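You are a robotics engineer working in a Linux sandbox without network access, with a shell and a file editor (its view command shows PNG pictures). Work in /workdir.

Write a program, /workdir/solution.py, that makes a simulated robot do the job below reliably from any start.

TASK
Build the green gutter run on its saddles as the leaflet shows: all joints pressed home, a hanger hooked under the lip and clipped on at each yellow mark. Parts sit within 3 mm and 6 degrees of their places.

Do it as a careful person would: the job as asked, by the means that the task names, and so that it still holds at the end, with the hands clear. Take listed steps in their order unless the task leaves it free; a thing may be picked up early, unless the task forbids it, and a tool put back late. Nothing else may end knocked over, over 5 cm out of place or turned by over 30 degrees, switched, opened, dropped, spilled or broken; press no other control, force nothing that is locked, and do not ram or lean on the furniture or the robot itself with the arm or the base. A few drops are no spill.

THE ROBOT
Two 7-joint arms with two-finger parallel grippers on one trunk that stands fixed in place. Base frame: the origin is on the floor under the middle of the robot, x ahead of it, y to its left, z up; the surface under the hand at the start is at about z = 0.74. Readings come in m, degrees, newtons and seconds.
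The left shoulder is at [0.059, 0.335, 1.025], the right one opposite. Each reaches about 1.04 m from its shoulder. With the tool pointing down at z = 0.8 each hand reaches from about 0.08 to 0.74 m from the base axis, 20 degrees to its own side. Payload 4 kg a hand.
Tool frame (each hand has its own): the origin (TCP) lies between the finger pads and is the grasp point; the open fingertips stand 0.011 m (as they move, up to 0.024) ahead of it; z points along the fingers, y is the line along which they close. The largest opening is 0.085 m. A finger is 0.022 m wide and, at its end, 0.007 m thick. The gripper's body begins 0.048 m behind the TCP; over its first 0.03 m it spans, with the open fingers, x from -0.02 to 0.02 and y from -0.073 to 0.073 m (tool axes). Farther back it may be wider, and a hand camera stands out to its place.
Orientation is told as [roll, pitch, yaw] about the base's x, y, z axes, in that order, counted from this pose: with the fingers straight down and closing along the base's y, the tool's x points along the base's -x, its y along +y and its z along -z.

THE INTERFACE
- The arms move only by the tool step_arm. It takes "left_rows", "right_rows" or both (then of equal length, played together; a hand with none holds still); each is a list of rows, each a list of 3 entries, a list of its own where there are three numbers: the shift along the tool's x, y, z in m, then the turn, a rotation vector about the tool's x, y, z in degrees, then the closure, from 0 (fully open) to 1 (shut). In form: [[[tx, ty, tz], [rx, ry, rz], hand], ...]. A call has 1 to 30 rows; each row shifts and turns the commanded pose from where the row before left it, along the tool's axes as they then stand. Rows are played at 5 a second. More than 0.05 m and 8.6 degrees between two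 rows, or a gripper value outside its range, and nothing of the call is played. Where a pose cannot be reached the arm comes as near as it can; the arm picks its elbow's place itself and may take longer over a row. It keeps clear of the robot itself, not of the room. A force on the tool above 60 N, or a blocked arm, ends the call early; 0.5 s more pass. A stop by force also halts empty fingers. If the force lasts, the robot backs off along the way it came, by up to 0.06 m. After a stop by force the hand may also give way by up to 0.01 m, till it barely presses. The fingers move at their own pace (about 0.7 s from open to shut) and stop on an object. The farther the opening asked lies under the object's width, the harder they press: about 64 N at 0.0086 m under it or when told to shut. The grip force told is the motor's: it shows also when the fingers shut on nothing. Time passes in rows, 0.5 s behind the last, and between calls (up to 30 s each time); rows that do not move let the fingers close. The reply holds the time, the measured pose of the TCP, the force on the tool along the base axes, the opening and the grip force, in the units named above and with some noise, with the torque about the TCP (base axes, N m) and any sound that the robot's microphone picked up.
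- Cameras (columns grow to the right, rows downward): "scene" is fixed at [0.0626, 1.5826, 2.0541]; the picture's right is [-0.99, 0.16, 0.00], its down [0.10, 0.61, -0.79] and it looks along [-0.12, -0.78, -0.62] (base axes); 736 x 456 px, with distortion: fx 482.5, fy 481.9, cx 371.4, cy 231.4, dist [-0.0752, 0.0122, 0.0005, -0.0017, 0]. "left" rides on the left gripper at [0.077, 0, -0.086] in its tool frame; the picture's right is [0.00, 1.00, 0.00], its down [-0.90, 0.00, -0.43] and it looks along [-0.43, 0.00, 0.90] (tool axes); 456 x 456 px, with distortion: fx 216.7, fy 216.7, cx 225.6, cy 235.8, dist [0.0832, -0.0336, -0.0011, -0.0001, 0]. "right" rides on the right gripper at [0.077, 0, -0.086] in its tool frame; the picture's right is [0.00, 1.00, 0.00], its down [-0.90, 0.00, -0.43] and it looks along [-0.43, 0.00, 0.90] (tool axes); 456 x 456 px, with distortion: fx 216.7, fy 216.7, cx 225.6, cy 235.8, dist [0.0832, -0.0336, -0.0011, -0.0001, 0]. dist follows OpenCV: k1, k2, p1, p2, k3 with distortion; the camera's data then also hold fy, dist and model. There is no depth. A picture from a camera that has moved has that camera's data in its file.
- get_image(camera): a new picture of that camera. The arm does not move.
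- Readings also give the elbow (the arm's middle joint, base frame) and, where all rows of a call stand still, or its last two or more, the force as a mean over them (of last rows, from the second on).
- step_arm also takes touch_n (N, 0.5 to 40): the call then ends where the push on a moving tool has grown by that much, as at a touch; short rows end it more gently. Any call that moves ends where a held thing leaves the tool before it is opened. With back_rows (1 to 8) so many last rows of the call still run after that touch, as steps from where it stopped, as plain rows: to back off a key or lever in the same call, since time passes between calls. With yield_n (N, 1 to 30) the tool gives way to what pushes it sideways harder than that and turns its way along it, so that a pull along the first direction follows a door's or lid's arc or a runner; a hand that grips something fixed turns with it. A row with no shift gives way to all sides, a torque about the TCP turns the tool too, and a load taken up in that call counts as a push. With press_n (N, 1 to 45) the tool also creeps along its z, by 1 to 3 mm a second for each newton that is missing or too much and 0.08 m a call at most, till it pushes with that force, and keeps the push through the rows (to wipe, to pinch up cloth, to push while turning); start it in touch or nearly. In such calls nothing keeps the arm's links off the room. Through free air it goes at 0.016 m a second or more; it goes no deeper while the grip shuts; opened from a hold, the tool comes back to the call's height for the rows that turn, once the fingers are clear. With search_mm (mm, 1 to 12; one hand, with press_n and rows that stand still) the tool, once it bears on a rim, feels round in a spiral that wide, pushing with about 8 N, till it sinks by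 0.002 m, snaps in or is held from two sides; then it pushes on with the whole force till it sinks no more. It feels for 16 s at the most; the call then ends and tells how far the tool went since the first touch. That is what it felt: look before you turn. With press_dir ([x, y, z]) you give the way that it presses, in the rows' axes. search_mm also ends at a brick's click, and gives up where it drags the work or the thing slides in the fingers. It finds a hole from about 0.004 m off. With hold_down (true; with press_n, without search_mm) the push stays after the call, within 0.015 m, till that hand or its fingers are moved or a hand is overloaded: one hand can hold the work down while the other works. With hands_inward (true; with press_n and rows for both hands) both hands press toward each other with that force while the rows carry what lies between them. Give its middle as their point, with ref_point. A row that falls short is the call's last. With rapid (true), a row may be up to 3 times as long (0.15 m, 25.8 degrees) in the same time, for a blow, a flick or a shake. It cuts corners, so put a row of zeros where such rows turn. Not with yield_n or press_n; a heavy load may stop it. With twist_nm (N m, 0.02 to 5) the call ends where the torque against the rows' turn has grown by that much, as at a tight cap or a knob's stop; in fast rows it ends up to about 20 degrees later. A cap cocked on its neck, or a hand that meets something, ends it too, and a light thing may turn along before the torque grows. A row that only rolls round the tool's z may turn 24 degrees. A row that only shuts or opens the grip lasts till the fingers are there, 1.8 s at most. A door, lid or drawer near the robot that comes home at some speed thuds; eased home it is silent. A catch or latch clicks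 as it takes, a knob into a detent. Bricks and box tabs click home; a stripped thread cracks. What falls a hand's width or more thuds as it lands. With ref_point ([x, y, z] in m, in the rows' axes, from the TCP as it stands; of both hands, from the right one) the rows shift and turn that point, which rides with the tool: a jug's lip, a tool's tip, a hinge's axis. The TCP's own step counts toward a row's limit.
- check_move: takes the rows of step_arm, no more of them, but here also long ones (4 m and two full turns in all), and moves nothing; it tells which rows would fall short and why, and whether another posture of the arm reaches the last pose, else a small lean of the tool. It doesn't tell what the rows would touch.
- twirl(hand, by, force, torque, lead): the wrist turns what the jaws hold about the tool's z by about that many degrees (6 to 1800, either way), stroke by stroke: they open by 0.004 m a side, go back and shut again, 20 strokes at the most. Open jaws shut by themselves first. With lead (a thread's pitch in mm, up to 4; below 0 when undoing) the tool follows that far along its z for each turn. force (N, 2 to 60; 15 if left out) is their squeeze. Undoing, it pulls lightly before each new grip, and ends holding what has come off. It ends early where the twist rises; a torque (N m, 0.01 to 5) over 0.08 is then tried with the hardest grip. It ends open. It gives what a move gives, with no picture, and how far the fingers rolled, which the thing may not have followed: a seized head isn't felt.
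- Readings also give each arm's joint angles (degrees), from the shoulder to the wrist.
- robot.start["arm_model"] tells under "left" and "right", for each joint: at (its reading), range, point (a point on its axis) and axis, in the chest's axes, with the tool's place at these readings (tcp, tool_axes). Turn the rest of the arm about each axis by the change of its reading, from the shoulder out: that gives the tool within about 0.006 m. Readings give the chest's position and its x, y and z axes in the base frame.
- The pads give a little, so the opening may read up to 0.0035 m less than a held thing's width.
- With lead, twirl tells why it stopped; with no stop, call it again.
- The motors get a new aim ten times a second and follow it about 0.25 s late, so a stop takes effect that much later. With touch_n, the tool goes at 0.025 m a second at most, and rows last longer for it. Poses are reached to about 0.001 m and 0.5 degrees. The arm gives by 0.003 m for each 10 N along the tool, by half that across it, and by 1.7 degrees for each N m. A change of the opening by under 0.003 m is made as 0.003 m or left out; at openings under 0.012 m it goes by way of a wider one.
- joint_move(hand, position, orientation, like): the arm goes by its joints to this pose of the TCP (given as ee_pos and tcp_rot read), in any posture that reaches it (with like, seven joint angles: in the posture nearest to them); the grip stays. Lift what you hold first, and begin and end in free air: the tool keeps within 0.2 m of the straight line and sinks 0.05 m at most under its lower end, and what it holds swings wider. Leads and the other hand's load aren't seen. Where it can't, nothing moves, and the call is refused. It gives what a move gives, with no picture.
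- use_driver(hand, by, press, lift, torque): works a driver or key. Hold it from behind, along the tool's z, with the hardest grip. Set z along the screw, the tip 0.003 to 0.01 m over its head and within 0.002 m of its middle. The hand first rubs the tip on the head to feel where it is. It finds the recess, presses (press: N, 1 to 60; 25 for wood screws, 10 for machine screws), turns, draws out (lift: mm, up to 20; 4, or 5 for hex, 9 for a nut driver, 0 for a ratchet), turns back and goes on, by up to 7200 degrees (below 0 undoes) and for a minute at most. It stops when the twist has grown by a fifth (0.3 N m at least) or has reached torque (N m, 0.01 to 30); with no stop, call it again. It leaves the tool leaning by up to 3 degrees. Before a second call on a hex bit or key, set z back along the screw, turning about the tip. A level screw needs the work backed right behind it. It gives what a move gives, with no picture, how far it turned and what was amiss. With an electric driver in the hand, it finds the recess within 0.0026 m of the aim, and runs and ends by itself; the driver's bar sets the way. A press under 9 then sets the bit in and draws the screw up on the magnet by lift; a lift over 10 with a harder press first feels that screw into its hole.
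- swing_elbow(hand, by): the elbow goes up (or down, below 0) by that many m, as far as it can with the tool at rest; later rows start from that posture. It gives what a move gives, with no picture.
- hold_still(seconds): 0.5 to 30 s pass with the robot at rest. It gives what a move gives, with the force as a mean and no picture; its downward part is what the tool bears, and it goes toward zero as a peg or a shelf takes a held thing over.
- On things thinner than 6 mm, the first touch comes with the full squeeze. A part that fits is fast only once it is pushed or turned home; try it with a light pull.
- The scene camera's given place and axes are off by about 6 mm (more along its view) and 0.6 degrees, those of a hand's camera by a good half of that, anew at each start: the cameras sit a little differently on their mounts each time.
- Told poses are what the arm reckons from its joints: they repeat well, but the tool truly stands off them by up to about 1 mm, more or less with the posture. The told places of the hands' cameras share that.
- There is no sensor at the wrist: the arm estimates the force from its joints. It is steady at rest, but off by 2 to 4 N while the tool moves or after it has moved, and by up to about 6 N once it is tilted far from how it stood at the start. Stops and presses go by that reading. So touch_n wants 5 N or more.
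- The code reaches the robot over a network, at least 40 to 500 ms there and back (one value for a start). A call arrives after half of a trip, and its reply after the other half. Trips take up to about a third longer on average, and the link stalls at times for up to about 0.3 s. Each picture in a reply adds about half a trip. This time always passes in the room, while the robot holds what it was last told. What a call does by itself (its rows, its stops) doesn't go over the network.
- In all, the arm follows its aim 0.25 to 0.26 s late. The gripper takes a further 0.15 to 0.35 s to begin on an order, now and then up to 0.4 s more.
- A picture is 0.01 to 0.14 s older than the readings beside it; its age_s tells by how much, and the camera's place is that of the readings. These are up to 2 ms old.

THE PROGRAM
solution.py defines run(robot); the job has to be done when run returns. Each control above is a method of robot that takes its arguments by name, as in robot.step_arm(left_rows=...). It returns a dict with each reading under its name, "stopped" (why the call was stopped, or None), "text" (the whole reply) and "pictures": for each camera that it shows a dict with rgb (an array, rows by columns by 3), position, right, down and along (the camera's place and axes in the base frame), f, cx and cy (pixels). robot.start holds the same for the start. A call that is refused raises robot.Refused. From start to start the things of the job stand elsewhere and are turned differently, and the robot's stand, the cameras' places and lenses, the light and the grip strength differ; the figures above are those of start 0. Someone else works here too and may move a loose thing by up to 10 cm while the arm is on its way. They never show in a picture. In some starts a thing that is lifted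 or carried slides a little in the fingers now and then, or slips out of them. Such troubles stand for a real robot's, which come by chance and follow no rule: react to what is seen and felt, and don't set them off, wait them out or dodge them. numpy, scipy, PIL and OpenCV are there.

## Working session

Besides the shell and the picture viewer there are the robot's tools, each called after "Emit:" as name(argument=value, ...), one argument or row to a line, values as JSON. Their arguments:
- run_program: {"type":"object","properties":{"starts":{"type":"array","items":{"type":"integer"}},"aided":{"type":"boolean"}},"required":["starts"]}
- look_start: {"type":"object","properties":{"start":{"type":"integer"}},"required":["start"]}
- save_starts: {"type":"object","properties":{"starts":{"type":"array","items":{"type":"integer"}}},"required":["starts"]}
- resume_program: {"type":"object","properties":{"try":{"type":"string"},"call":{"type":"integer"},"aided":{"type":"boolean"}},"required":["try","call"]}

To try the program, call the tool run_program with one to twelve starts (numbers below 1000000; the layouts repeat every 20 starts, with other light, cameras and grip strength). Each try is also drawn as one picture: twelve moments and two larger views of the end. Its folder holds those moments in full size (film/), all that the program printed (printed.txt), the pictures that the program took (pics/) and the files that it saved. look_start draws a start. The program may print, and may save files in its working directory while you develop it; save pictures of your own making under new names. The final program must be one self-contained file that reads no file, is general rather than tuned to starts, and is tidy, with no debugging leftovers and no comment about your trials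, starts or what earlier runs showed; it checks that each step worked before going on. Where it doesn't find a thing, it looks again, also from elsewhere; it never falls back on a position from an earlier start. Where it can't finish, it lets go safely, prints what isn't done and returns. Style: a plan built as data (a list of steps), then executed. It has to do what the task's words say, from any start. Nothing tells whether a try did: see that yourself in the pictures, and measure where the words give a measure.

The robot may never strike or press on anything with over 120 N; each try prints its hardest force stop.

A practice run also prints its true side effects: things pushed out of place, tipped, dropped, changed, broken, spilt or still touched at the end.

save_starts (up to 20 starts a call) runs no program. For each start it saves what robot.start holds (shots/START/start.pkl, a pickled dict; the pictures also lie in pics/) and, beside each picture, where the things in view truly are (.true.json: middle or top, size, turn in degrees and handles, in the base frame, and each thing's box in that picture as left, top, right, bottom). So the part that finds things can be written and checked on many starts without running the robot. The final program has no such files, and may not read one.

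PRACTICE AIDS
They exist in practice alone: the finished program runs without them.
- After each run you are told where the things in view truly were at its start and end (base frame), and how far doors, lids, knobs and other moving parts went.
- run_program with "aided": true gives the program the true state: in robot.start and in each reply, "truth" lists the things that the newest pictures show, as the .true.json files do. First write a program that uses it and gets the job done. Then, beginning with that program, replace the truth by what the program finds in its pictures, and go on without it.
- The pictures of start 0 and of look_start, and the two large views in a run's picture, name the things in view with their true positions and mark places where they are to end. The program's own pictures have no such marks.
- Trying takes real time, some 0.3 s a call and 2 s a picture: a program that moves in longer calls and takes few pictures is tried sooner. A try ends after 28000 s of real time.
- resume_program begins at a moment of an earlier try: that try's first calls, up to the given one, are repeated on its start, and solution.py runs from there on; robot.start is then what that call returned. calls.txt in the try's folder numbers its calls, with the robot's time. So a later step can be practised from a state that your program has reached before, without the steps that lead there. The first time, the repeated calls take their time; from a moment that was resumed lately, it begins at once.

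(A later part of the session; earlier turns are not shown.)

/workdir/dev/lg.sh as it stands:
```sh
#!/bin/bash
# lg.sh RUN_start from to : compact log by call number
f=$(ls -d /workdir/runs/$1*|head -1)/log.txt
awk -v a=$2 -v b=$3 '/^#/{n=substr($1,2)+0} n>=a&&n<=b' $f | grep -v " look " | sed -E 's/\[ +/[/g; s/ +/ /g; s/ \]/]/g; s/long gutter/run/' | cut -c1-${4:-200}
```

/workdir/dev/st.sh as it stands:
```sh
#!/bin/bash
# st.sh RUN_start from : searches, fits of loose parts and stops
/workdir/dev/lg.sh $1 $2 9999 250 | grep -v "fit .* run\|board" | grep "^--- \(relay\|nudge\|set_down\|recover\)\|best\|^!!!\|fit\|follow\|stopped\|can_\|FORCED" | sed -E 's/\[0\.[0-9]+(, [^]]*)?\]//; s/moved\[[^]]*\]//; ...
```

```bash
cd /workdir && for s in 343 347 348 344; do echo "## $s"; dev/st.sh 095_start$s 36 | head -32; done
```

```text
## 343
FORCED [-140. 223.2 -15.]
 best 0.50  strainer [-95.8 225.8 1.4] [0.1 -0. -174.] err[-6.8 -1.2 9.4] y123.0 t94
 best 0.65  strainer [-87.7 224.8 -6.7] [93.4 33.5 123.1]  err[1.3 -2.2 1.3] y123.0 t94
--- relay ['strainer']
#50 can_pass left True [-86.7 226.2 -5.6 13.5 -23.3 210.2] [-164.2 226.1 -7.3 30. 0.1 270.1]
 fit 0.43 strainer [-87.2 223. -7.3] [-180. 86.9 -149.9]  err[1.8 -4. 0.7] y123.0 t94
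--- set_down ['left']
#60 [179] L[-164. 225.2 -5.4][29.9 -0.1 270.3] F[-1 0 2] w53.6 d3.3 stopped in row 3 (left hand): the force on the tool chang
 best 0.50  strainer [-166.7 222.7 1.4] [-0. -0. -141.3] err[-2.7 1.7 9.4] y-180.0 t83
 best 0.59  strainer [-163.3 222.8 -11.4] [-24.3 -43.5 -45.3]  err[0.7 1.8 -3.4] y-180.0 t83
--- relay ['strainer']
#79 can_pass left True [-162.5 224.8 -6.1 -52.9 -2.8 93.1] [-163.2 225.1 5.4 -0.1 30. 180.1]
 fit 0.57 strainer [-165.6 220.8 -7.6] [-0. -83. -89.1]  err[-1.6 -0.2 0.4] y-180.0 t83
--- set_down ['left']
 best 0.80  strainer [-164.3 224.3 1.4] [-0. 0. -157.] err[0.7 0.3 0.4] y-107.0 t0
 best 0.81  strainer [-164.3 224.3 1.5] [0.1 -0.1 -19.9]  err[0.7 0.3 0.5] y-107.0 t0
 fit 0.64 strainer [-164.7 223.5 1.4] [-0.3 -0.3 -0.1]  err[0.3 -0.5 0.4] y-107.0 t0
 follow 0.75 [-0.6 0. 0.] strainer [22.8 20.9 137.6] [-0.1 -0.1 0.2] err[0.8 -0.1 0.6] y-107.0 t0
--- set_down ['left']
## 347
FORCED [-140. 225.5 -15.]
## 348
FORCED [-140. 220. -15.]
 best 0.42  strainer [-176.3 308.2 2.1] [-0. -0. -51.9] err[-0.3 -1.8 1.1] y97.0 t159
 best 0.58  strainer [-176.2 304.8 13.3] [166.5 -16.1 132.9]  err[-0.2 -5.2 12.3] y97.0 t159
--- relay ['strainer']
#53 can_pass left True [-177.4 311.6 1.6 -7.5 -2.7 289.6] [-164.8 285.6 -7.3 60. 0.1 270.1]
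 fit 0.45 strainer [-178.5 309.5 1.7] [180. 22. -69.3]  err[-2.5 -0.5 0.7] y97.0 t159
--- set_down ['left']
 best 0.44  strainer [-171.6 283.5 2.1] [0. 0. 126.5] err[-1.6 1.5 10.1] y-68.0 t83
 best 0.57  strainer [-167.7 289.6 -5.6] [170.8 27.6 73.]  err[2.3 7.6 2.4] y-68.0 t83
--- relay ['strainer']
#83 can_pass left True [-171. 286.8 -5.3 -52.4 -1.6 91.8] [-163.6 195. 6.1 -0. 30. 180.1]
 fit 0.58 strainer [-171.7 283. -6.9] [-0. -82.5 -90.6]  err[-1.7 1. 1.1] y-68.0 t83
--- set_down ['left']
 best 0.73  strainer [-166.6 196. 2.1] [0. -0.1 -70.3] err[0.4 1. 1.1] y-1.0 t0
 best 0.74  strainer [-166.6 196. 1.7] [-0.1 -0.7 -5.5]  err[0.4 1. 0.7] y-1.0 t0
 fit 0.63 strainer [-167.3 195.7 1.2] [-0.2 -0.7 -3.8]  err[-0.3 0.7 0.2] y-1.0 t0
 follow 0.60 [-0.1 0. 0.] strainer [23.2 20.7 136.8] [0.3 0.1 -0.] err[0.2 0.7 -0.2] y3.0 t1
--- set_down ['left']
## 344
FORCED [-140. 204.1 -15.]
 best 0.51  strainer [-130.9 311.1 0.9] [0. -0. -45.1] err[-2.9 -5.9 8.9] y-86.0 t83
 best 0.58  strainer [-127.4 316.7 -4.6] [167. 9.1 -114.5]  err[0.6 -0.3 3.4] y-86.0 t83
--- relay ['strainer']
#50 can_pass left True [-129.8 313.4 -5.6 3.5 -23.4 188.6] [-165.8 286.2 4.2 -51.9 -30.1 300.1]
 fit 0.55 strainer [-126.6 313.1 -7.7] [-0. 83.6 -170.3]  err[1.4 -3.9 0.3] y-86.0 t83
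--- set_down ['left']
#59 [167] L[-133.6 309.8 60.3][-2.1 -24. 201.7] F[0 -1 1] w50.4 d39.9 stopped in row 7 (left hand): the held thing left the t
!!! set_down Trouble the strainer has slipped out of the hand
!!! relay Trouble the strainer has slipped out of the hand
!!! free_up Trouble the strainer has slipped out of the hand
!!! take Trouble the strainer has slipped out of the hand
```

```bash
cd /workdir && ls && wc -l src/*.py && cat build.sh && cp -r src dev/src_095 && ls dev
```

```text
__pycache__
build.sh
dev
pics
runs
shots
solution.py
src
start0
tab.py
tab.txt
tab2.py
    89 src/a_base.py
   174 src/b_shapes.py
   141 src/c_camera.py
   240 src/d_fit.py
   132 src/e_search.py
   213 src/f_robot.py
   104 src/g_parts.py
   284 src/h_bench.py
   317 src/i_hands.py
   447 src/j_steps.py
  2141 total
#!/bin/bash
cd /workdir
if [ "$1" = final ]; then cat src/[a-y]_*.py | grep -v "# DEV" > solution.py
else (cat src/[a-y]_*.py; echo "STEPS_LOGGED='survey find_board read_marks centre_run take seek squeeze press_down relay nudge recover put_down free_up hold inspect set_down'.split()"; cat dev/hooks.py; [ -n "$1" ] && cat $1) > solution.py; fi
python3 -m py_compile solution.py
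base.py
c1.py
cent.py
core.py
crop.py
dbg.py
e1.py
e10.py
e11.py
e12.py
e13.py
e14.py
e15.py
e16.py
e17.py
e18.py
e19.py
e2.py
e20.py
e21.py
e22.py
e23.py
e24.py
e25.py
e26.py
e27.py
e28.py
e29.py
e3.py
e30.py
e31.py
e32.py
e33.py
e4.py
e5.py
e6.py
e7.py
e8.py
e9.py
ed.py
fix7.pkl
force.py
hang.py
hooks.py
lg.sh
lib.py
m1.py
m2.py
m3.py
mkres.sh
mont.py
moves.py
off.py
opt.py
plane.py
reseek.py
resurvey.py
snaps.py
src_049
src_052
src_055
src_058
src_062
src_076
src_077
src_086
src_088
src_095
st.sh
sum.sh
sv.py
t1.py
t2.py
t3.py
t4.py
t5.py
t6.py
t7.py
t8.py
t9.py
tl.py
vis.py
woods.py
x1.py
```

```bash
cd /workdir && cat src/i_hands.py
```

```text
# ---------------------------------------------------------------- taking, carrying and laying down

STEEPEST = 60  # the most that a hand leans to turn a part over


class Handling(Bench):

    @property
    def loose(self):
        return [part for part in self.parts if part not in self.run]

    def fits(self, room, T, grip, closed=None):
        """Whether the hand has room to come in along its fingers to a tool pose, and to shut there."""
        for width, back in (closed or grip.width, 0), *((grip.opening, back) for back in (0, 15, 30, 50, 75, 110, 160)):
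            points = apply(T @ at(z=-back), hand_shape(round(width)).cloud)
            if points[:, 2].min() < self.level - 10 or room.touches(points, 2.5 if closed else 3):
                return False
        return apply(inv(self.board.T), points)[:, 0].max() < 200

    def shun(self, T):
        """A cost that keeps a grip that has failed from being tried again at once."""
        return 40 * sum(far < 10 and angle < 20 for far, angle in (apart(T, miss) for miss in self.misses))

    def choose(self, parts, arms, places):
        """A part, hand and grip with room to take the part and reach to bring it to these places on the run."""
        options = []
        for part in parts:
            for rank, grip in enumerate(part.grips):
                for twin in part.twins(15):
                    T = twin @ grip.tool
                    poses = [T, T @ at(z=-50), *(self.long.T @ place @ grip.tool for place in places)]
                    cost = rank + sum(apart(T, poses[-1])) / 30 + self.shun(T)
                    options += [(cost + max(map(arm.stretch, poses)) / 30, part, twin, arm, grip)
                                for arm in arms if lean_of(T) < 50 and all(map(arm.reaches, poses))]
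        rooms = {part: Room(self.without(part)) for part in parts}
        for _, part, twin, arm, grip in sorted(options, key=lambda option: option[0]):
            if self.fits(rooms[part], twin @ grip.tool, grip):
                part.T = twin
                return part, arm, grip
        return None

    def above(self, T):
        """The tool pose, back along the fingers, at which the open hand is over everything."""
        relief, points = Relief(self.things, 8), hand_shape(85).cloud
        poses = [T @ at(z=-back) for back in range(45, 250, 15)]
        return next((B for B in poses if relief.room(apply(B, points)) > 12), poses[-1])

    def look_again(self, part, arm, grip):
        """Brings the hand over a part for a last look. Returns False if the part is no longer where it was."""
        arm.jaws(OPEN)
        before, views = part.T, []
        normal = part.T[:3, 1] * -np.sign(part.shape.middle[1])
        attitudes = [None, (0, -25, 180)]
        if part.slot is not None and abs(normal[2]) < 0.5:  # from above, a standing cap is seen only edge on
            attitudes = [(lean * normal[1], -lean * normal[0], 180) for lean in (-30, 30)]
        for attitude in attitudes:
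            self.travel(arm, self.viewpoint(arm, part.middle, attitude, 190) if attitude else self.above(part.T @ grip.tool))
            views.append(self.rig.look(arm))
            if fit([part], views, self.things, vec(4, 4, 0.1, 0.3, 0.3, 4), reaches=(9, 5, 3, 2)) > SEEN:
                if part.shape.is_round:
                    part.T = spun_like(part.T, before)
                return part.shape.gap(before, part.T) < 5
            part.T = before
        self.misses.append(part.T @ grip.tool)
        part.lose()
        return False

    def pick(self, part, arm, grip):
        """Grips a part. Returns False if it is no longer where it was."""
        if not self.look_again(part, arm, grip):
            return False
        T = part.T @ grip.tool
        if apart(arm.T, T)[1] > 8 or np.hypot(*(inv(T) @ arm.T)[:2, 3]) > 15:
            self.travel(arm, self.above(T))
        arm.jaws(grip.opening)
        arm.settle(T @ at(z=-42), speed=80)
        self.grasp(part, arm, grip, T, blocked=arm.go(T, touch_n=14, may_stop=True))
        self.lift_off(arm)
        return True

    def grasp(self, part, arm, grip, T, blocked=None):
        """Shuts the fingers on a part, with the tool at this pose, and checks by their opening that they have it."""
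        if not blocked:
            arm.jaws(grip.shut)
        if blocked or abs(arm.width - grip.width) > (3.5 if grip.width > 2 else 1.7) or arm.width < 0.8:
            arm.jaws(grip.opening)
            self.misses.append(T)
            part.lose()
            raise Trouble(f"the fingers missed the {part.name}")
        off = unscrew(inv(arm.T) @ T) * (1, 0, 1, 0, 1, 0)  # the pads centre the part and turn it square to them
        arm.load, arm.grip, arm.held, arm.likeness = part, grip, screw(off) @ inv(grip.tool), None
        part.T, arm.trail = arm.T @ arm.held, []

    def draw_out(self, arm):
        """Slides a part that has just been gripped out from under whatever overhangs it."""
        others = self.without(arm.load) if arm.load.slot is None else self.without(arm.load, self.board)
        room, points = Room(others), apply(arm.T, arm.bulk[::2])

        def scrape(shift):
            aside = np.linspace((0, 0, 7), (*shift, 7), int(np.linalg.norm(shift) / 3) + 2)
            path = np.r_[aside, np.linspace((*shift, 7), (*shift, 140), 45)]
            return np.sum((4 - room.distances(points + path[:, None], 4).min(axis=0)) ** 2) + np.linalg.norm(shift) / 2

        if scrape((0, 0)) > 4:
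            x, y = self.long.T[:2, :2].T
            shifts = [far * (np.cos(a) * x + np.sin(a) * y) for far in (0, 8, 20, 36, 45, 80) for a in np.arange(8 if far else 1) * np.pi / 4]
            arm.go(at(z=7) @ arm.aim, at(*min(shifts, key=scrape), 7) @ arm.aim, speed=40)

    def lift_off(self, arm):
        """Notes how a part that has just been gripped looks in the hand: before it can slide, unless it is hidden there."""

        def in_view(lift):
            eye = apply(arm.T, EYE)
            rays = apply(arm.load.T, arm.load.shape.cloud[::5]) - eye
            return np.mean(cast(eye + (0, 0, lift), rays, self.without(arm.load))[1] < 0.95) < 0.15

        wanted = arm.load.slot is None  # a cap is looked at by the other hand
        if wanted and in_view(0):
            arm.likeness = Likeness(self.rig.look(arm), arm.load)
        self.draw_out(arm)
        if wanted and arm.likeness is None:
            arm.go(at(z=next(filter(in_view, range(0, 120, 10)), 120) + 10) @ arm.aim, speed=100)
            arm.likeness = Likeness(self.rig.look(arm), arm.load)
        arm.trail = []

    def take(self, parts, arms, places):
        """Takes one of these parts so that it can be brought to these places; returns the hand that has it."""
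        for _ in range(10):
            for part in parts:
                if part.T is None:
                    self.seek(part)
            choice = self.choose(parts, arms, places)
            if choice is None:
                self.free_up(parts[0])
            elif self.pick(*choice):
                return choice[1]
        raise Trouble(f"the {parts[0].name} cannot be taken")

    def tool_for(self, arm, place):
        """The tool pose that has the held part at this place in the long gutter's frame."""
        return self.long.T @ place @ inv(arm.held)

    def bring(self, arm, place):
        """Carries the held part to a place by the run, and sets it there by sight."""
        self.travel(arm, self.tool_for(arm, place))
        self.aim_at(arm, place)

    def aim_at(self, arm, place):
        for _ in range(3):
            self.sight(arm)
            off = arm.load.shape.gap(arm.load.T, self.long.T @ place)
            arm.aim = arm.T
            arm.settle(self.tool_for(arm, place), speed=30, spin=10)
            if off < 3:
                break
        arm.tare()

    def let_go(self, arm, opening=None):
        arm.load = None
        arm.jaws(opening or arm.grip.opening)

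    def hold(self, arm, grips):
        """Takes hold of the run with the first of these grips that the hand can reach."""
        room = Room(self.things)
        grip = next((grip for grip in grips if arm.reaches(at(z=60) @ self.long.T @ grip.tool)
                     and self.fits(room, self.long.T @ grip.tool, grip, 14)), None)
        if grip is None:
            raise Trouble(f"the {arm.side} hand finds no hold on the run")
        arm.jaws(grip.opening)
        self.travel(arm, self.above(self.long.T @ grip.tool))
        arm.settle(self.long.T @ grip.tool @ at(z=-48), speed=80)
        if arm.go(self.long.T @ grip.tool, touch_n=14, may_stop=True):
            raise Trouble("the fingers met something at the run")
        arm.jaws(0)
        arm.tare()
        self.posted.append(arm)

    def release_run(self):
        for arm in self.posted:
            arm.jaws(18)
        for arm in self.posted:
            self.withdraw(arm)
            arm.jaws(OPEN)
        self.posted = []

    # ---- laying down and turning over

    def free_spots(self, part):
        """The roomiest places on the board's front strip."""
        points = np.concatenate([apply(inv(self.board.T) @ thing.T, thing.shape.cloud) for thing in self.without(part)])
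        spots = np.array([(x, y) for x in (-165, -150, -180) for y in range(-480, 290, 15)], float)
        room = cKDTree(points[points[:, 2] > BOARD_TOP + 3, :2]).query(spots)[0].clip(None, 90)
        far = np.abs(spots - (-165, apply(inv(self.board.T), part.middle)[1])) @ (0.7, 0.04)
        chosen = []
        for spot in spots[np.argsort(far - room)]:
            if len(chosen) < 7 and all(np.linalg.norm(spot - other) > 40 for other in chosen):
                chosen.append(spot)
        return chosen

    def restings(self, part, tool):
        """The ways to hold a part so that it falls into one of its rests when let go, each as a cost and an orientation.

        tool is the tool's pose in the part's frame. The orientation is None for a cap's slot."""
        for rank, (rest, basin) in enumerate(part.rests):
            lean, axis = lean_of(rest @ tool), unit(np.cross((0, 0, -1), (rest @ tool)[:3, 2]))
            for tilt in {max(lean - most, 0) for most in (45, STEEPEST)}:
                for heading in (0, 30, -30, 60, -60, 90, -90, 135, -135, 180) if tilt <= basin else ():
                    cost = 150 * rank + 1.5 * tilt + (lean - tilt) / 2 + abs(heading) / 5
                    if part.slot is None or rank:
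                        yield cost, turn("z", heading) @ screw(np.r_[0, 0, 0, -np.radians(tilt) * axis]) @ rest
                    elif heading == 0:
                        yield cost, None

    def landing(self, part, arm, grip, orientation, spots, room):
        """The tool pose with which a hand can lay a part down in this orientation, if there is one."""
        if orientation is None:
            places = [self.board.T @ at(x) @ part.slot for x in (0, -45, 30)]
        else:
            middle, low = apply(orientation, part.shape.middle), apply(orientation, part.shape.cloud)[:, 2].min()
            places = [self.board.T @ at(*(spot - middle[:2]), BOARD_TOP - low) @ orientation for spot in spots]
        for place in places:
            T, points = place @ grip.tool, apply(place, part.shape.cloud[::3])
            if (arm.reaches(T) and arm.reaches(T @ at(z=-70)) and arm.reaches(at(z=60) @ T)
                    and (orientation is None or not room.touches(points + (0, 0, 13), 12)) and self.fits(room, T, grip)):
                return T
        return None

    def set_down(self, arm, T):
        """Lowers the held part till the board bears it, feeling for the gap of a slot, and lets go."""
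        part, place = arm.load, T @ arm.held
        standing = part.slot is not None and place[2, 2] > 0.9
        self.travel(arm, at(z=55) @ T, sag=35)
        if standing and arm.grip not in part.grips:
            self.sight_swing(arm)
            T = place @ inv(arm.held)
            arm.settle(at(z=30) @ T, speed=60)
        arm.go(at(z=-2) @ T, touch_n=7, may_stop=True)
        if standing and arm.T[2, 3] > T[2, 3] + 9:
            arm.feel_for_gap()
        arm.go(arm.T, speed=20)
        self.let_go(arm)
        part.lose()
        self.withdraw(arm, 90)

    def put_down(self, arm):
        """Lays down what a hand holds, as well as its grip allows."""
        part, spots, room = arm.load, self.free_spots(arm.load), Room(self.without(arm.load))
        grip = Grip(inv(arm.held), arm.grip.opening, arm.grip.shut, arm.grip.width)
        as_held = inv(self.board.T) @ pose(rotation=part.T[:3, :3])
        for _, orientation in [*sorted(self.restings(part, grip.tool), key=lambda entry: entry[0]), (0, as_held)]:
            T = self.landing(part, arm, grip, orientation, spots, room)
            if T is not None:
                return self.set_down(arm, T)
        return self.set_down(arm, at(z=-Relief(self.without(part)).room(apply(arm.T, arm.bulk))) @ arm.T)

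    def relay(self, part):
        """Takes a part any way it can be taken and lays it down in a better way. Returns False if there is none."""
        room, whole_room, spots = Room(self.without(part)), Room(self.things), self.free_spots(part)
        options = [(cost + lean_of(T) / 2 + grip.weakness(part.shape) + self.shun(T), twin, grip, orientation)
                   for twin in part.twins(45) for grip in part.pinches for T in [twin @ grip.tool]
                   if lean_of(T) <= STEEPEST and grip.weakness(part.shape) < 90
                   for cost, orientation in self.restings(part, grip.tool)]
        free = {}
        for _, twin, grip, orientation in sorted(options, key=lambda option: option[0]):
            T, key = twin @ grip.tool, (id(twin), grip)
            for arm in sorted(self.rig.arms, key=lambda arm: -arm.sign * T[1, 3]):
                if not (arm.reaches(T) and arm.reaches(T @ at(z=-70))):
                    continue
                if key not in free:
                    free[key] = self.fits(room, T, grip) and self.fits(whole_room, T, grip, grip.width + 8)
                landing = self.landing(part, arm, grip, orientation, spots, room) if free[key] else None
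                if landing is not None and arm.can_pass(at(z=120) @ T, T, at(z=60) @ T, at(z=60) @ landing, landing):
                    part.T = twin
                    if self.pick(part, arm, grip):
                        self.set_down(arm, landing @ inv(grip.tool) @ inv(arm.held))
                    return True
        return False

    def nudge(self, part):
        """Moves a part that lies in the gutter toward the middle between two hangers. Returns False if it lies elsewhere.

        The fingertips push it from behind, or where a hanger leaves no room for that, draw it along from above."""
        x, y, z = apply(inv(self.long.T), part.middle)
        if len(self.marks) < 3 or abs(x) > 60 or z < 0:
            return False
        gap = int(y > self.marks[1])
        goal, room, arm = np.mean(self.marks[gap:gap + 2]), np.diff(self.marks)[gap] / 2 - 32, self.left if gap else self.right
        side, on_top = np.sign(y - goal), abs(y - goal) + 38 > room
        start = vec(np.clip(x, -5, 22), goal + side * min(abs(y - goal) + 55, room), 0)
        T = self.long.T @ at(*start) @ at(z=24 + fingertip(20)) @ down(270)
        self.hold(arm.other, wall_grips((-310, -225) if gap else (70, 0)))
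        arm.jaws(20)
        self.travel(arm, self.above(T))
        arm.settle(at(z=45) @ T, speed=80)
        on_top &= bool(arm.go(T, touch_n=6, may_stop=True))
        way = self.long.T[:3, :3] @ (vec(HOLE[0], goal + side * (-5 if on_top else 38), 0) - start)
        arm.go(at(*way) @ arm.aim, speed=20, may_stop=True, **({"press_n": 8} if on_top else {"touch_n": 14}))
        self.withdraw(arm, 90)
        self.release_run()
        part.lose()
        return True

    def free_up(self, part):
        """Lays a part so that it can be taken, or else moves a neighbour out of the way."""
        room = Room([part])
        near = [other for other in self.loose if other is part or other.T is not None and other.slot is None
                and room.touches(apply(other.T, other.shape.cloud), 70)]
        for other in sorted(near, key=lambda other: np.linalg.norm(other.middle - part.middle)):
            if self.relay(other) or self.nudge(other):
                self.inspect()
                if self.off_saddles:
                    raise Trouble("the run has been pushed off its saddles")
                if other.T is None:
                    self.seek(other)
                return
        raise Trouble(f"there is no way to take the {part.name}")
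```

```bash
cd /workdir && cat src/j_steps.py
```

```text
# ---------------------------------------------------------------- the steps

SIDE = 15.0  # from the TCP to the flat side of the open gripper
SADDLE = -238.0  # the near face of the short gutter's first saddle
HARDEST = 54  # the most that a joint is pressed with
ATTEMPTS = 5  # at each step
HOOKING = [(-30, 110, 30), (-36, 64, 30), (-47, 63.5, 30), (-52, 65, 30), (-56.5, 67, 22), (-59, 67.5, 15), (-58, 67.5, 8),
           (-55, 67, 4), (-54, 67, 0)]  # the way of a hanger's heel: x, z and tilt


def hanger_place(y, x, z, tilt):
    """A hanger whose heel, the foot of its hook, is at this place, with its back end raised by the tilt."""
    return at(x, y, z) @ turn("y", -tilt) @ at(58.5, 0, -6)


class Job(Handling):

    # ---- pressing

    def along(self, arm, by):
        """The arm's aim, shifted along the run."""
        return at(*(by * self.long.T[:3, 1])) @ arm.aim

    def end_post(self, arm, yaw, end, gap):
        """Where the side of an open gripper stands square before an end of the run."""
        return self.long.T @ at(8, end + arm.sign * (SIDE + gap), -5) @ down(yaw)

    def stand_by(self, arm, yaw, end):
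        arm.jaws(OPEN)
        self.travel(arm, at(z=125) @ self.end_post(arm, yaw, end, 13))
        if self.track_run([self.rig.look(arm)]) < GLIMPSED and arm is self.left:
            raise Trouble("the long gutter is not where it should be")
        post = self.end_post(arm, yaw, end, 13)
        arm.go(at(z=125) @ post, at(z=30) @ post, speed=100)
        if arm.go(post, touch_n=14, may_stop=True):
            raise Trouble("something is in the way at the gutter's end")
        arm.tare()
        self.posted.append(arm)

    def squeeze(self, part, share=1.0, square=(), most=HARDEST):
        """Both hands press toward each other, harder and harder, until a part snaps home. Returns whether it did.

        With a share under 1, the right hand takes only that much of the push and a saddle the rest.
        The hands that are to stay square work against the tilt that the push gives them."""
        arms, attitudes = self.rig.arms, {arm: arm.aim[:3, :3] for arm in square}
        span = self.left.T[1, 3] - self.right.T[1, 3]
        try:
            for want in range(5, most + 1, 4):
                if self.rig.snaps or self.left.T[1, 3] - self.right.T[1, 3] < span - 22:
                    break
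                pushes = vec(*(arm.sign * arm.force @ self.long.T[:3, 1] for arm in arms))
                steps = (0.7 * (want * vec(1, share) - (pushes if share < 1 else pushes.mean()))).clip(-3, 4)
                # An arm that lags far behind its aim soon counts as blocked, so the last push is a brief one.
                last = most == HARDEST and (want > most - 4 or max(apart(arm.T, arm.aim)[0] for arm in arms) > 32)
                if last:
                    steps = max(most - pushes[0], 8) * vec(1, share ** 0.5)
                goals = {arm: self.along(arm, -arm.sign * step) for arm, step in zip(arms, steps.clip(None, 20))}
                for arm, attitude in attitudes.items():
                    goals[arm] = goals[arm] @ screw(0.7 * unscrew(pose(rotation=arm.T[:3, :3].T @ attitude)))
                if self.rig.go({arm: [T] for arm, T in goals.items()}, speed=100 if last else 15, pause=2, may_stop=True) or last:
                    break
        finally:
            if self.rig.snaps:
                self.join(part)
            self.rig.go({arm: [arm.T] for arm in self.rig.arms}, speed=40, pause=2, may_stop=True)
        return part in self.run

    def press_home(self, arm, part, **how):
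        """Lifts a sleeve that has come in low till it bears the gutter's end, which sets its height, and presses it on.

        Returns whether it snapped."""
        for _ in range(3):
            arm.go(at(z=4.5) @ arm.aim, speed=10)
            if self.squeeze(part, **how):
                return True
        return False

    def press_down(self, arm, is_home):
        """Presses straight down, harder and harder, until a part is home. Returns whether it is."""
        start = arm.aim
        for _ in range(14):
            if is_home() or arm.force[2] > HARDEST or arm.go(at(z=-4) @ arm.aim, speed=25, may_stop=True):
                break
        home = is_home()
        arm.go(start, speed=60, may_stop=True)
        return home

    def join(self, part):
        """Counts a part as fixed to the run."""
        part.T = self.long.T @ part.seat
        self.run.append(part)
        self.rig.snaps = 0
        for arm in self.rig.arms:
            arm.load, arm.trail = None, []

    def lies_at(self, part, place, within):
        if part.T is None:
            self.seek(part)
        return part.shape.gap(part.T, self.long.T @ place) < within

    # ---- the leaflet's steps

    def put_joiner(self, joiner):
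        """The joiner is held by its lip, and a saddle backs its floor against the other hand's push."""
        left, right = self.rig.arms
        self.take([joiner], [right], [joiner.seat])
        self.stand_by(left, 90, LONG)
        self.bring(right, at(0, -38, -2) @ joiner.seat)
        left.go(self.end_post(left, 90, LONG, 0), speed=20)
        self.slide_on(right, at(z=-2) @ joiner.seat)
        self.shift_run(SADDLE + JOINER + 4 - (inv(self.board.T) @ self.long.T @ joiner.seat)[1, 3])
        if not self.press_home(right, joiner, share=0.53):
            raise Trouble("the joiner does not snap")
        # The press leaves a strain in the grip that can spring the joint; it is let out while the joint is kept shut.
        left.go(self.along(left, -7), speed=15)
        self.let_go(right)
        self.withdraw(right)
        left.go(self.along(left, 17), speed=20)
        self.place_run(self.long.T @ at(y=-2))
        self.raise_hands()

    def shift_run(self, by):
        """Both hands, which have the run between them, slide it along its saddles."""
        self.rig.go({arm: [self.along(arm, by)] for arm in self.rig.arms}, speed=30, pause=2)
        self.place_run(self.long.T @ at(y=by))

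    def slide_on(self, arm, place):
        """Slides the held part along the run into its place, against the other hand.

        Where its rim catches, it is drawn back and tried a little to one side."""
        clear, goal = arm.aim, self.tool_for(arm, place)
        for x, z in ((0, 0), (2, 0), (-2, 0), (0, 2), (2, 2), (-2, 2), (0, -2)):
            aside = at(*self.long.T[:3, :3] @ (x, 0, z))
            arm.go(*([aside @ clear] if x or z else []), aside @ goal, speed=20, pause=2)
            if sum(hand.sign * (hand.T[1, 3] - hand.aim[1, 3]) for hand in self.rig.arms) < 7:  # else both are held apart
                if x or z:
                    arm.go(goal, speed=10)
                return
            arm.go(aside @ clear, speed=30)
        raise Trouble(f"the {arm.load.name} catches on the way in")

    def put_short(self, short):
        left, right = self.rig.arms
        if not self.lies_at(short, at(y=-4) @ short.seat, 6):
            self.take([short], [right], [short.seat])
            self.stand_by(left, 90, LONG)
            astray = inv(self.board.T @ self.home) @ self.long.T
            saddled = inv(astray) @ at(y=astray[1, 3] - 38) @ short.seat
            self.bring(right, at(z=16) @ saddled)
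            right.go(self.tool_for(right, at(z=1.5) @ saddled), touch_n=8, may_stop=True)
            if not self.lies_at(short, saddled, 5):
                raise Trouble("the short gutter does not sink into its saddles")
            right.go(self.tool_for(right, at(0, -36, 1) @ short.seat), speed=20)
            left.go(self.end_post(left, 90, LONG, 0), speed=20)
            self.slide_on(right, at(0, -2, 0.5) @ short.seat)
            self.let_go(right)
            self.withdraw(right)
        else:
            self.stand_by(left, 90, LONG)
            left.go(self.end_post(left, 90, LONG, 0), speed=20)
        end = (inv(self.long.T) @ short.T)[1, 3] - SHORT
        self.stand_by(right, 270, end)
        right.go(self.end_post(right, 270, end, 0), speed=20)
        self.shift_run(2 - (inv(self.board.T @ self.home) @ self.long.T)[1, 3])
        if not self.squeeze(short):
            raise Trouble("the short gutter does not snap")
        self.rig.go({arm: [self.along(arm, arm.sign * 10)] for arm in self.rig.arms}, speed=30)
        self.raise_hands()

    def read_marks(self):
        for lean, y in ((-35, 0), (-25, 0), (-35, -160), (-35, 160)):
            arm = self.left if y > 0 else self.right
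            self.travel(arm, self.viewpoint(arm, apply(self.long.T, (40, y - 257 * (y == 0), 0)), (0, lean, 180), 220))
            views = [self.rig.look(arm)]
            self.track_run(views)
            for gutter in (self.long, self.named("short gutter")):
                for mark in yellow_marks(gutter, views, self.without(gutter)):
                    mark += (inv(self.long.T) @ gutter.T)[1, 3]
                    if all(abs(mark - known) > 20 for known in self.marks):
                        self.marks = sorted([*self.marks, mark])
            if len(self.marks) == 3:
                return
        raise Trouble("the three yellow marks are not found")

    def put_hanger(self, number):
        y = self.marks[number]
        way = [hanger_place(y, *point) for point in HOOKING]
        hangers = [part for part in self.loose if part.name == "hanger"]
        arm = self.take([part for part in hangers if part.last_seen is not None][:1] or hangers, self.rig.arms, [way[0], way[-1]])
        hanger = arm.load
        hanger.seat = hanger_place(y, -55, 67.5, 0)
        self.bring(arm, way[0])
        arm.go(self.tool_for(arm, way[1]), speed=60)
        self.aim_at(arm, way[1])
        arm.go(*(self.tool_for(arm, place) for place in way[2:4]), speed=20, pause=0)
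        self.sight(arm)
        arm.go(*(self.tool_for(arm, place) for place in way[3:6]), speed=20, spin=10, pause=0)
        self.sight(arm)
        if np.linalg.norm(arm.force) > 12:
            raise Trouble("the hanger's hook does not go under the lip")
        for place in way[5:]:
            arm.creep(self.tool_for(arm, place), speed=20, spin=10)
        arm.creep(at(z=-5) @ arm.aim, speed=25)
        arm.go(arm.T, speed=40)
        self.let_go(arm)
        self.press_clip(arm, hanger)

    def press_clip(self, arm, hanger):
        """Presses a hooked hanger's clip down over the back wall with the shut fingertips, which also feel its height."""
        hanger.T = self.long.T @ hanger.seat
        top = hanger.T @ at(61, 0, 30) @ leaning(15) @ at(z=-fingertip(0))
        self.withdraw(arm, 50)
        arm.jaws(0)
        arm.settle(at(z=20) @ top, speed=100)
        arm.tare()
        arm.go(at(z=-4) @ top, speed=25)
        clipped = self.press_down(arm, lambda: arm.force[2] > 18 and abs(arm.T[2, 3] - top[2, 3]) < 2.5)
        self.withdraw(arm, 60)
        if not clipped:
            hanger.lose()
            raise Trouble("the hanger does not clip on")
        self.join(hanger)

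    def lower_into(self, arm, heights):
        """Lowers the held part, by sight, through these heights over its seat and on till it is borne."""
        part = arm.load
        self.travel(arm, self.tool_for(arm, at(z=heights[0]) @ part.seat))
        for height in heights[1:]:
            self.aim_at(arm, at(z=height) @ part.seat)
        arm.go(self.tool_for(arm, part.seat), touch_n=9, may_stop=True)
        arm.go(arm.T, speed=20)
        if not self.lies_at(part, part.seat, 13):
            raise Trouble(f"the {part.name} does not go in")

    def put_outlet(self, outlet):
        if not self.lies_at(outlet, outlet.seat, 8):
            arm = self.take([outlet], self.rig.arms, [outlet.seat])
            self.lower_into(arm, (125, 90, 36))
            self.let_go(arm, 66)
            outlet.T = self.long.T @ outlet.seat
            arm.go(outlet.T @ at(z=70) @ down(180), speed=60)
        else:
            arm = min(self.rig.arms, key=lambda arm: arm.stretch(outlet.T @ down(180)))
            self.travel(arm, outlet.T @ at(z=150) @ down(180))
        arm.jaws(44)
        arm.go(outlet.T @ at(z=65) @ down(180), speed=60)
        arm.tare()
        arm.go(outlet.T @ at(z=33 + fingertip(44)) @ down(180), speed=25)
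        if not self.press_down(arm, lambda: self.rig.snaps > 0):
            outlet.lose()
            raise Trouble("the outlet does not snap")
        self.join(outlet)
        self.withdraw(arm, 100)

    def put_strainer(self, strainer):
        if not self.lies_at(strainer, strainer.seat, 4):
            arm = self.take([strainer], self.rig.arms, [strainer.seat])
            self.lower_into(arm, (115, 70, 28))
            self.let_go(arm, 68)
            self.withdraw(arm)
            agree = fit([strainer], [self.rig.look(arm)], self.things, vec(2, 2, 5, 4, 4, 0.1))
            if agree < SEEN or not self.lies_at(strainer, strainer.seat, 5):
                strainer.lose()
                raise Trouble("the strainer is not seen in the outlet")
        self.join(strainer)

    def carry_cap(self, arm):
        """Takes a cap to the run's end so low that, should it slip, it stands on the board before it leaves the pads."""
        cap = arm.load
        place = at(0, arm.sign * 45, -2) @ cap.seat
        for _ in range(4):
            stand, way = arm.aim, self.way(arm, self.tool_for(arm, place))
            if arm.go(*way, touch_n=9, may_stop=True):
                arm.go(way[0], speed=30)
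            else:
                self.sight_across(arm)
                if cap.shape.gap(arm.held, inv(arm.grip.tool)) < 10:
                    arm.trail = []
                    return
                stand = self.long.T @ at(z=cap.slot[2, 3] + 2) @ place @ arm.grip.tool
            arm.go(at(z=-2) @ stand, touch_n=7, may_stop=True)
            self.let_go(arm, 13)
            arm.settle(stand, speed=30)
            self.grasp(cap, arm, arm.grip, stand)
        raise Trouble(f"the {cap.name} keeps sliding in the fingers")

    def press_cap(self, arm):
        """Presses a held cap on, while the other hand backs the run. If it does not snap, it is drawn back."""
        cap, other = arm.load, arm.other
        if arm is self.left:
            end = self.named("short gutter").seat[1, 3] - SHORT
            self.stand_by(other, 90, end)
            other.go(self.end_post(other, 90, end, 0), speed=20)
        else:
            self.hold(other, cap_grips(self.named("left cap")))
        arm.settle(self.tool_for(arm, at(0, arm.sign * 22, -2) @ cap.seat), speed=40, spin=10)
        arm.tare()
        self.slide_on(arm, at(0, arm.sign * 1.5, -2) @ cap.seat)
        low = arm.T[2, 3]
        snapped = self.press_home(arm, cap, square=[arm], most=45)
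        arm.go(at(z=low + 3 - arm.T[2, 3]) @ arm.aim, speed=10)
        if snapped:
            self.let_go(arm, 15)
        else:
            arm.go(self.tool_for(arm, at(0, arm.sign * 45, 1) @ cap.seat), speed=30)
        if arm is self.left:
            other.go(self.along(other, -10), speed=30)
        else:
            other.jaws(15)
        return snapped

    def put_cap(self, cap):
        arm = self.take([cap], [self.left if cap.name == "left cap" else self.right], [cap.seat])
        for _ in range(3):  # it may slide in the fingers after it has been looked at
            self.carry_cap(arm)
            if self.press_cap(arm):
                return self.raise_hands()
            self.posted = []
            self.withdraw(arm.other)
        raise Trouble(f"the {cap.name} does not snap")

    def carry_run(self, goal):
        """Both hands, which hold the run, take it to a pose in step with each other."""
        start, six = self.long.T, unscrew(inv(self.long.T) @ goal)
        shares = np.linspace(0, 1, int(self.long.shape.gap(start, goal) / 3) + 2)[1:]
        self.rig.go({arm: [start @ screw(share * six) @ inv(start) @ arm.aim for share in shares] for arm in self.rig.arms}, pause=0)
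        self.place_run(goal)

    def centre_run(self, within=1.2):
        """Sets the run back where the long gutter lay at first, with a hand on the back wall near each end."""
        for leeway in (0, 0.5, 1, 1.5):
            self.inspect()
            home = self.board.T @ self.home
            if max(part.shape.gap(part.T, home @ inv(self.long.T) @ part.T) for part in self.run) < within + leeway:
                return
            far = (-310, -225) if self.named("short gutter") in self.run else ()
            for arm, ys in (self.left, (70, 0, -30) if far else (140, 70, 0)), (self.right, far or (-95,)):
                cap = self.named(f"{arm.side} cap")
                self.hold(arm, wall_grips(ys) + (cap_grips(cap) if cap in self.run else []))
            goals = {arm: home @ inv(self.long.T) @ arm.T for arm in self.rig.arms}
            if self.off_saddles:  # it has to go over their cheeks
                for T in at(z=max(8, 16 + home[2, 3] - self.long.T[2, 3])) @ self.long.T, at(z=14) @ home, at(z=3) @ home:
                    self.carry_run(T)
            for _ in range(5):
                for arm in goals:
                    arm.aim = arm.T
                self.rig.go({arm: [T] for arm, T in goals.items()}, speed=15, spin=10, pause=2)
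                if max(apart(arm.T, T)[0] for arm, T in goals.items()) < 0.7:
                    break
            self.place_run(home)
            self.release_run()
        raise Trouble("the run does not come to lie in its place")

    def stand_clear(self):
        """Backs both hands out and lays down what they hold."""
        for arm in sorted(self.rig.arms, key=lambda arm: bool(arm.load)):
            if arm.load:
                arm.retrace()
            elif arm.trail:
                arm.aim = arm.T
                arm.jaws(max(arm.width, 18))
                self.withdraw(arm)
        if self.home is not None:
            self.raise_hands()
        for arm in self.rig.arms:
            if arm.load:
                self.put_down(arm)
            arm.jaws(OPEN)

    def count_losses(self):
        """After a joint has come apart: finds the part that has to be put on again."""
        views = self.inspect()
        ends = [part for part in self.run[1:] if part.slot is not None]
        gone = [cap for cap in ends if fit([cap], views, self.things, vec(1, 1, 1, 1, 1, 1)) < SEEN]
        for part in gone or [part for part in self.run if part.name in ("joiner", "short gutter")][-1:]:
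            self.run.remove(part)
            part.lose()
        self.rig.snaps = self.rig.pops = 0

    def recover(self):
        """Makes ready for another attempt: the hands empty, the run on its saddles."""
        self.stand_clear()
        if self.rig.pops:
            self.count_losses()
        if self.home is not None:
            self.centre_run(6)


@dataclass
class Step:
    what: str
    action: Callable
    part: str = None  # the part that it puts on the run
    number: int = None  # which hanger
    failures: int = 0
    finished: bool = False

    def done(self, job):
        if self.part is None:
            return self.finished
        return sum(part.name == self.part for part in job.run) > (self.number or 0)

    def carry_out(self, job):
        arguments = [] if self.part is None else [job.named(self.part) if self.number is None else self.number]
        self.action(job, *arguments)
        self.finished = True


def plan():
    return [Step("find the board and the parts", Job.survey),
            Step("press the joiner onto the long gutter", Job.put_joiner, "joiner"),
            Step("press the short gutter into the joiner", Job.put_short, "short gutter"),
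            Step("find the yellow marks", Job.read_marks),
            *(Step(f"hook and clip on hanger {number + 1}", Job.put_hanger, "hanger", number) for number in range(3)),
            Step("press the outlet into its hole", Job.put_outlet, "outlet"),
            Step("set the strainer into the outlet", Job.put_strainer, "strainer"),
            Step("press on the left cap", Job.put_cap, "left cap"),
            Step("press on the right cap", Job.put_cap, "right cap"),
            Step("set the run in its place on the saddles", Job.centre_run)]


def execute(job, steps):
    """Carries out the steps in their order; after a trouble it goes on with the first one that is not done."""
    troubled, refused = False, job.rig.robot.Refused
    while todo := [step for step in steps if not step.done(job)]:
        step = todo[0]
        if step.failures == ATTEMPTS:
            with suppress(Trouble, refused):
                job.stand_clear()
            print("not done:", "; ".join(step.what for step in todo))
            return
        try:
            if troubled:
                job.recover()
            else:
                step.carry_out(job)
            troubled = False
        except (Trouble, refused) as trouble:
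            print(f"{step.what}: {trouble}")
            troubled = True
            step.failures += 1
    print("the gutter run is built")


def run(robot):
    execute(Job(robot), plan())
```

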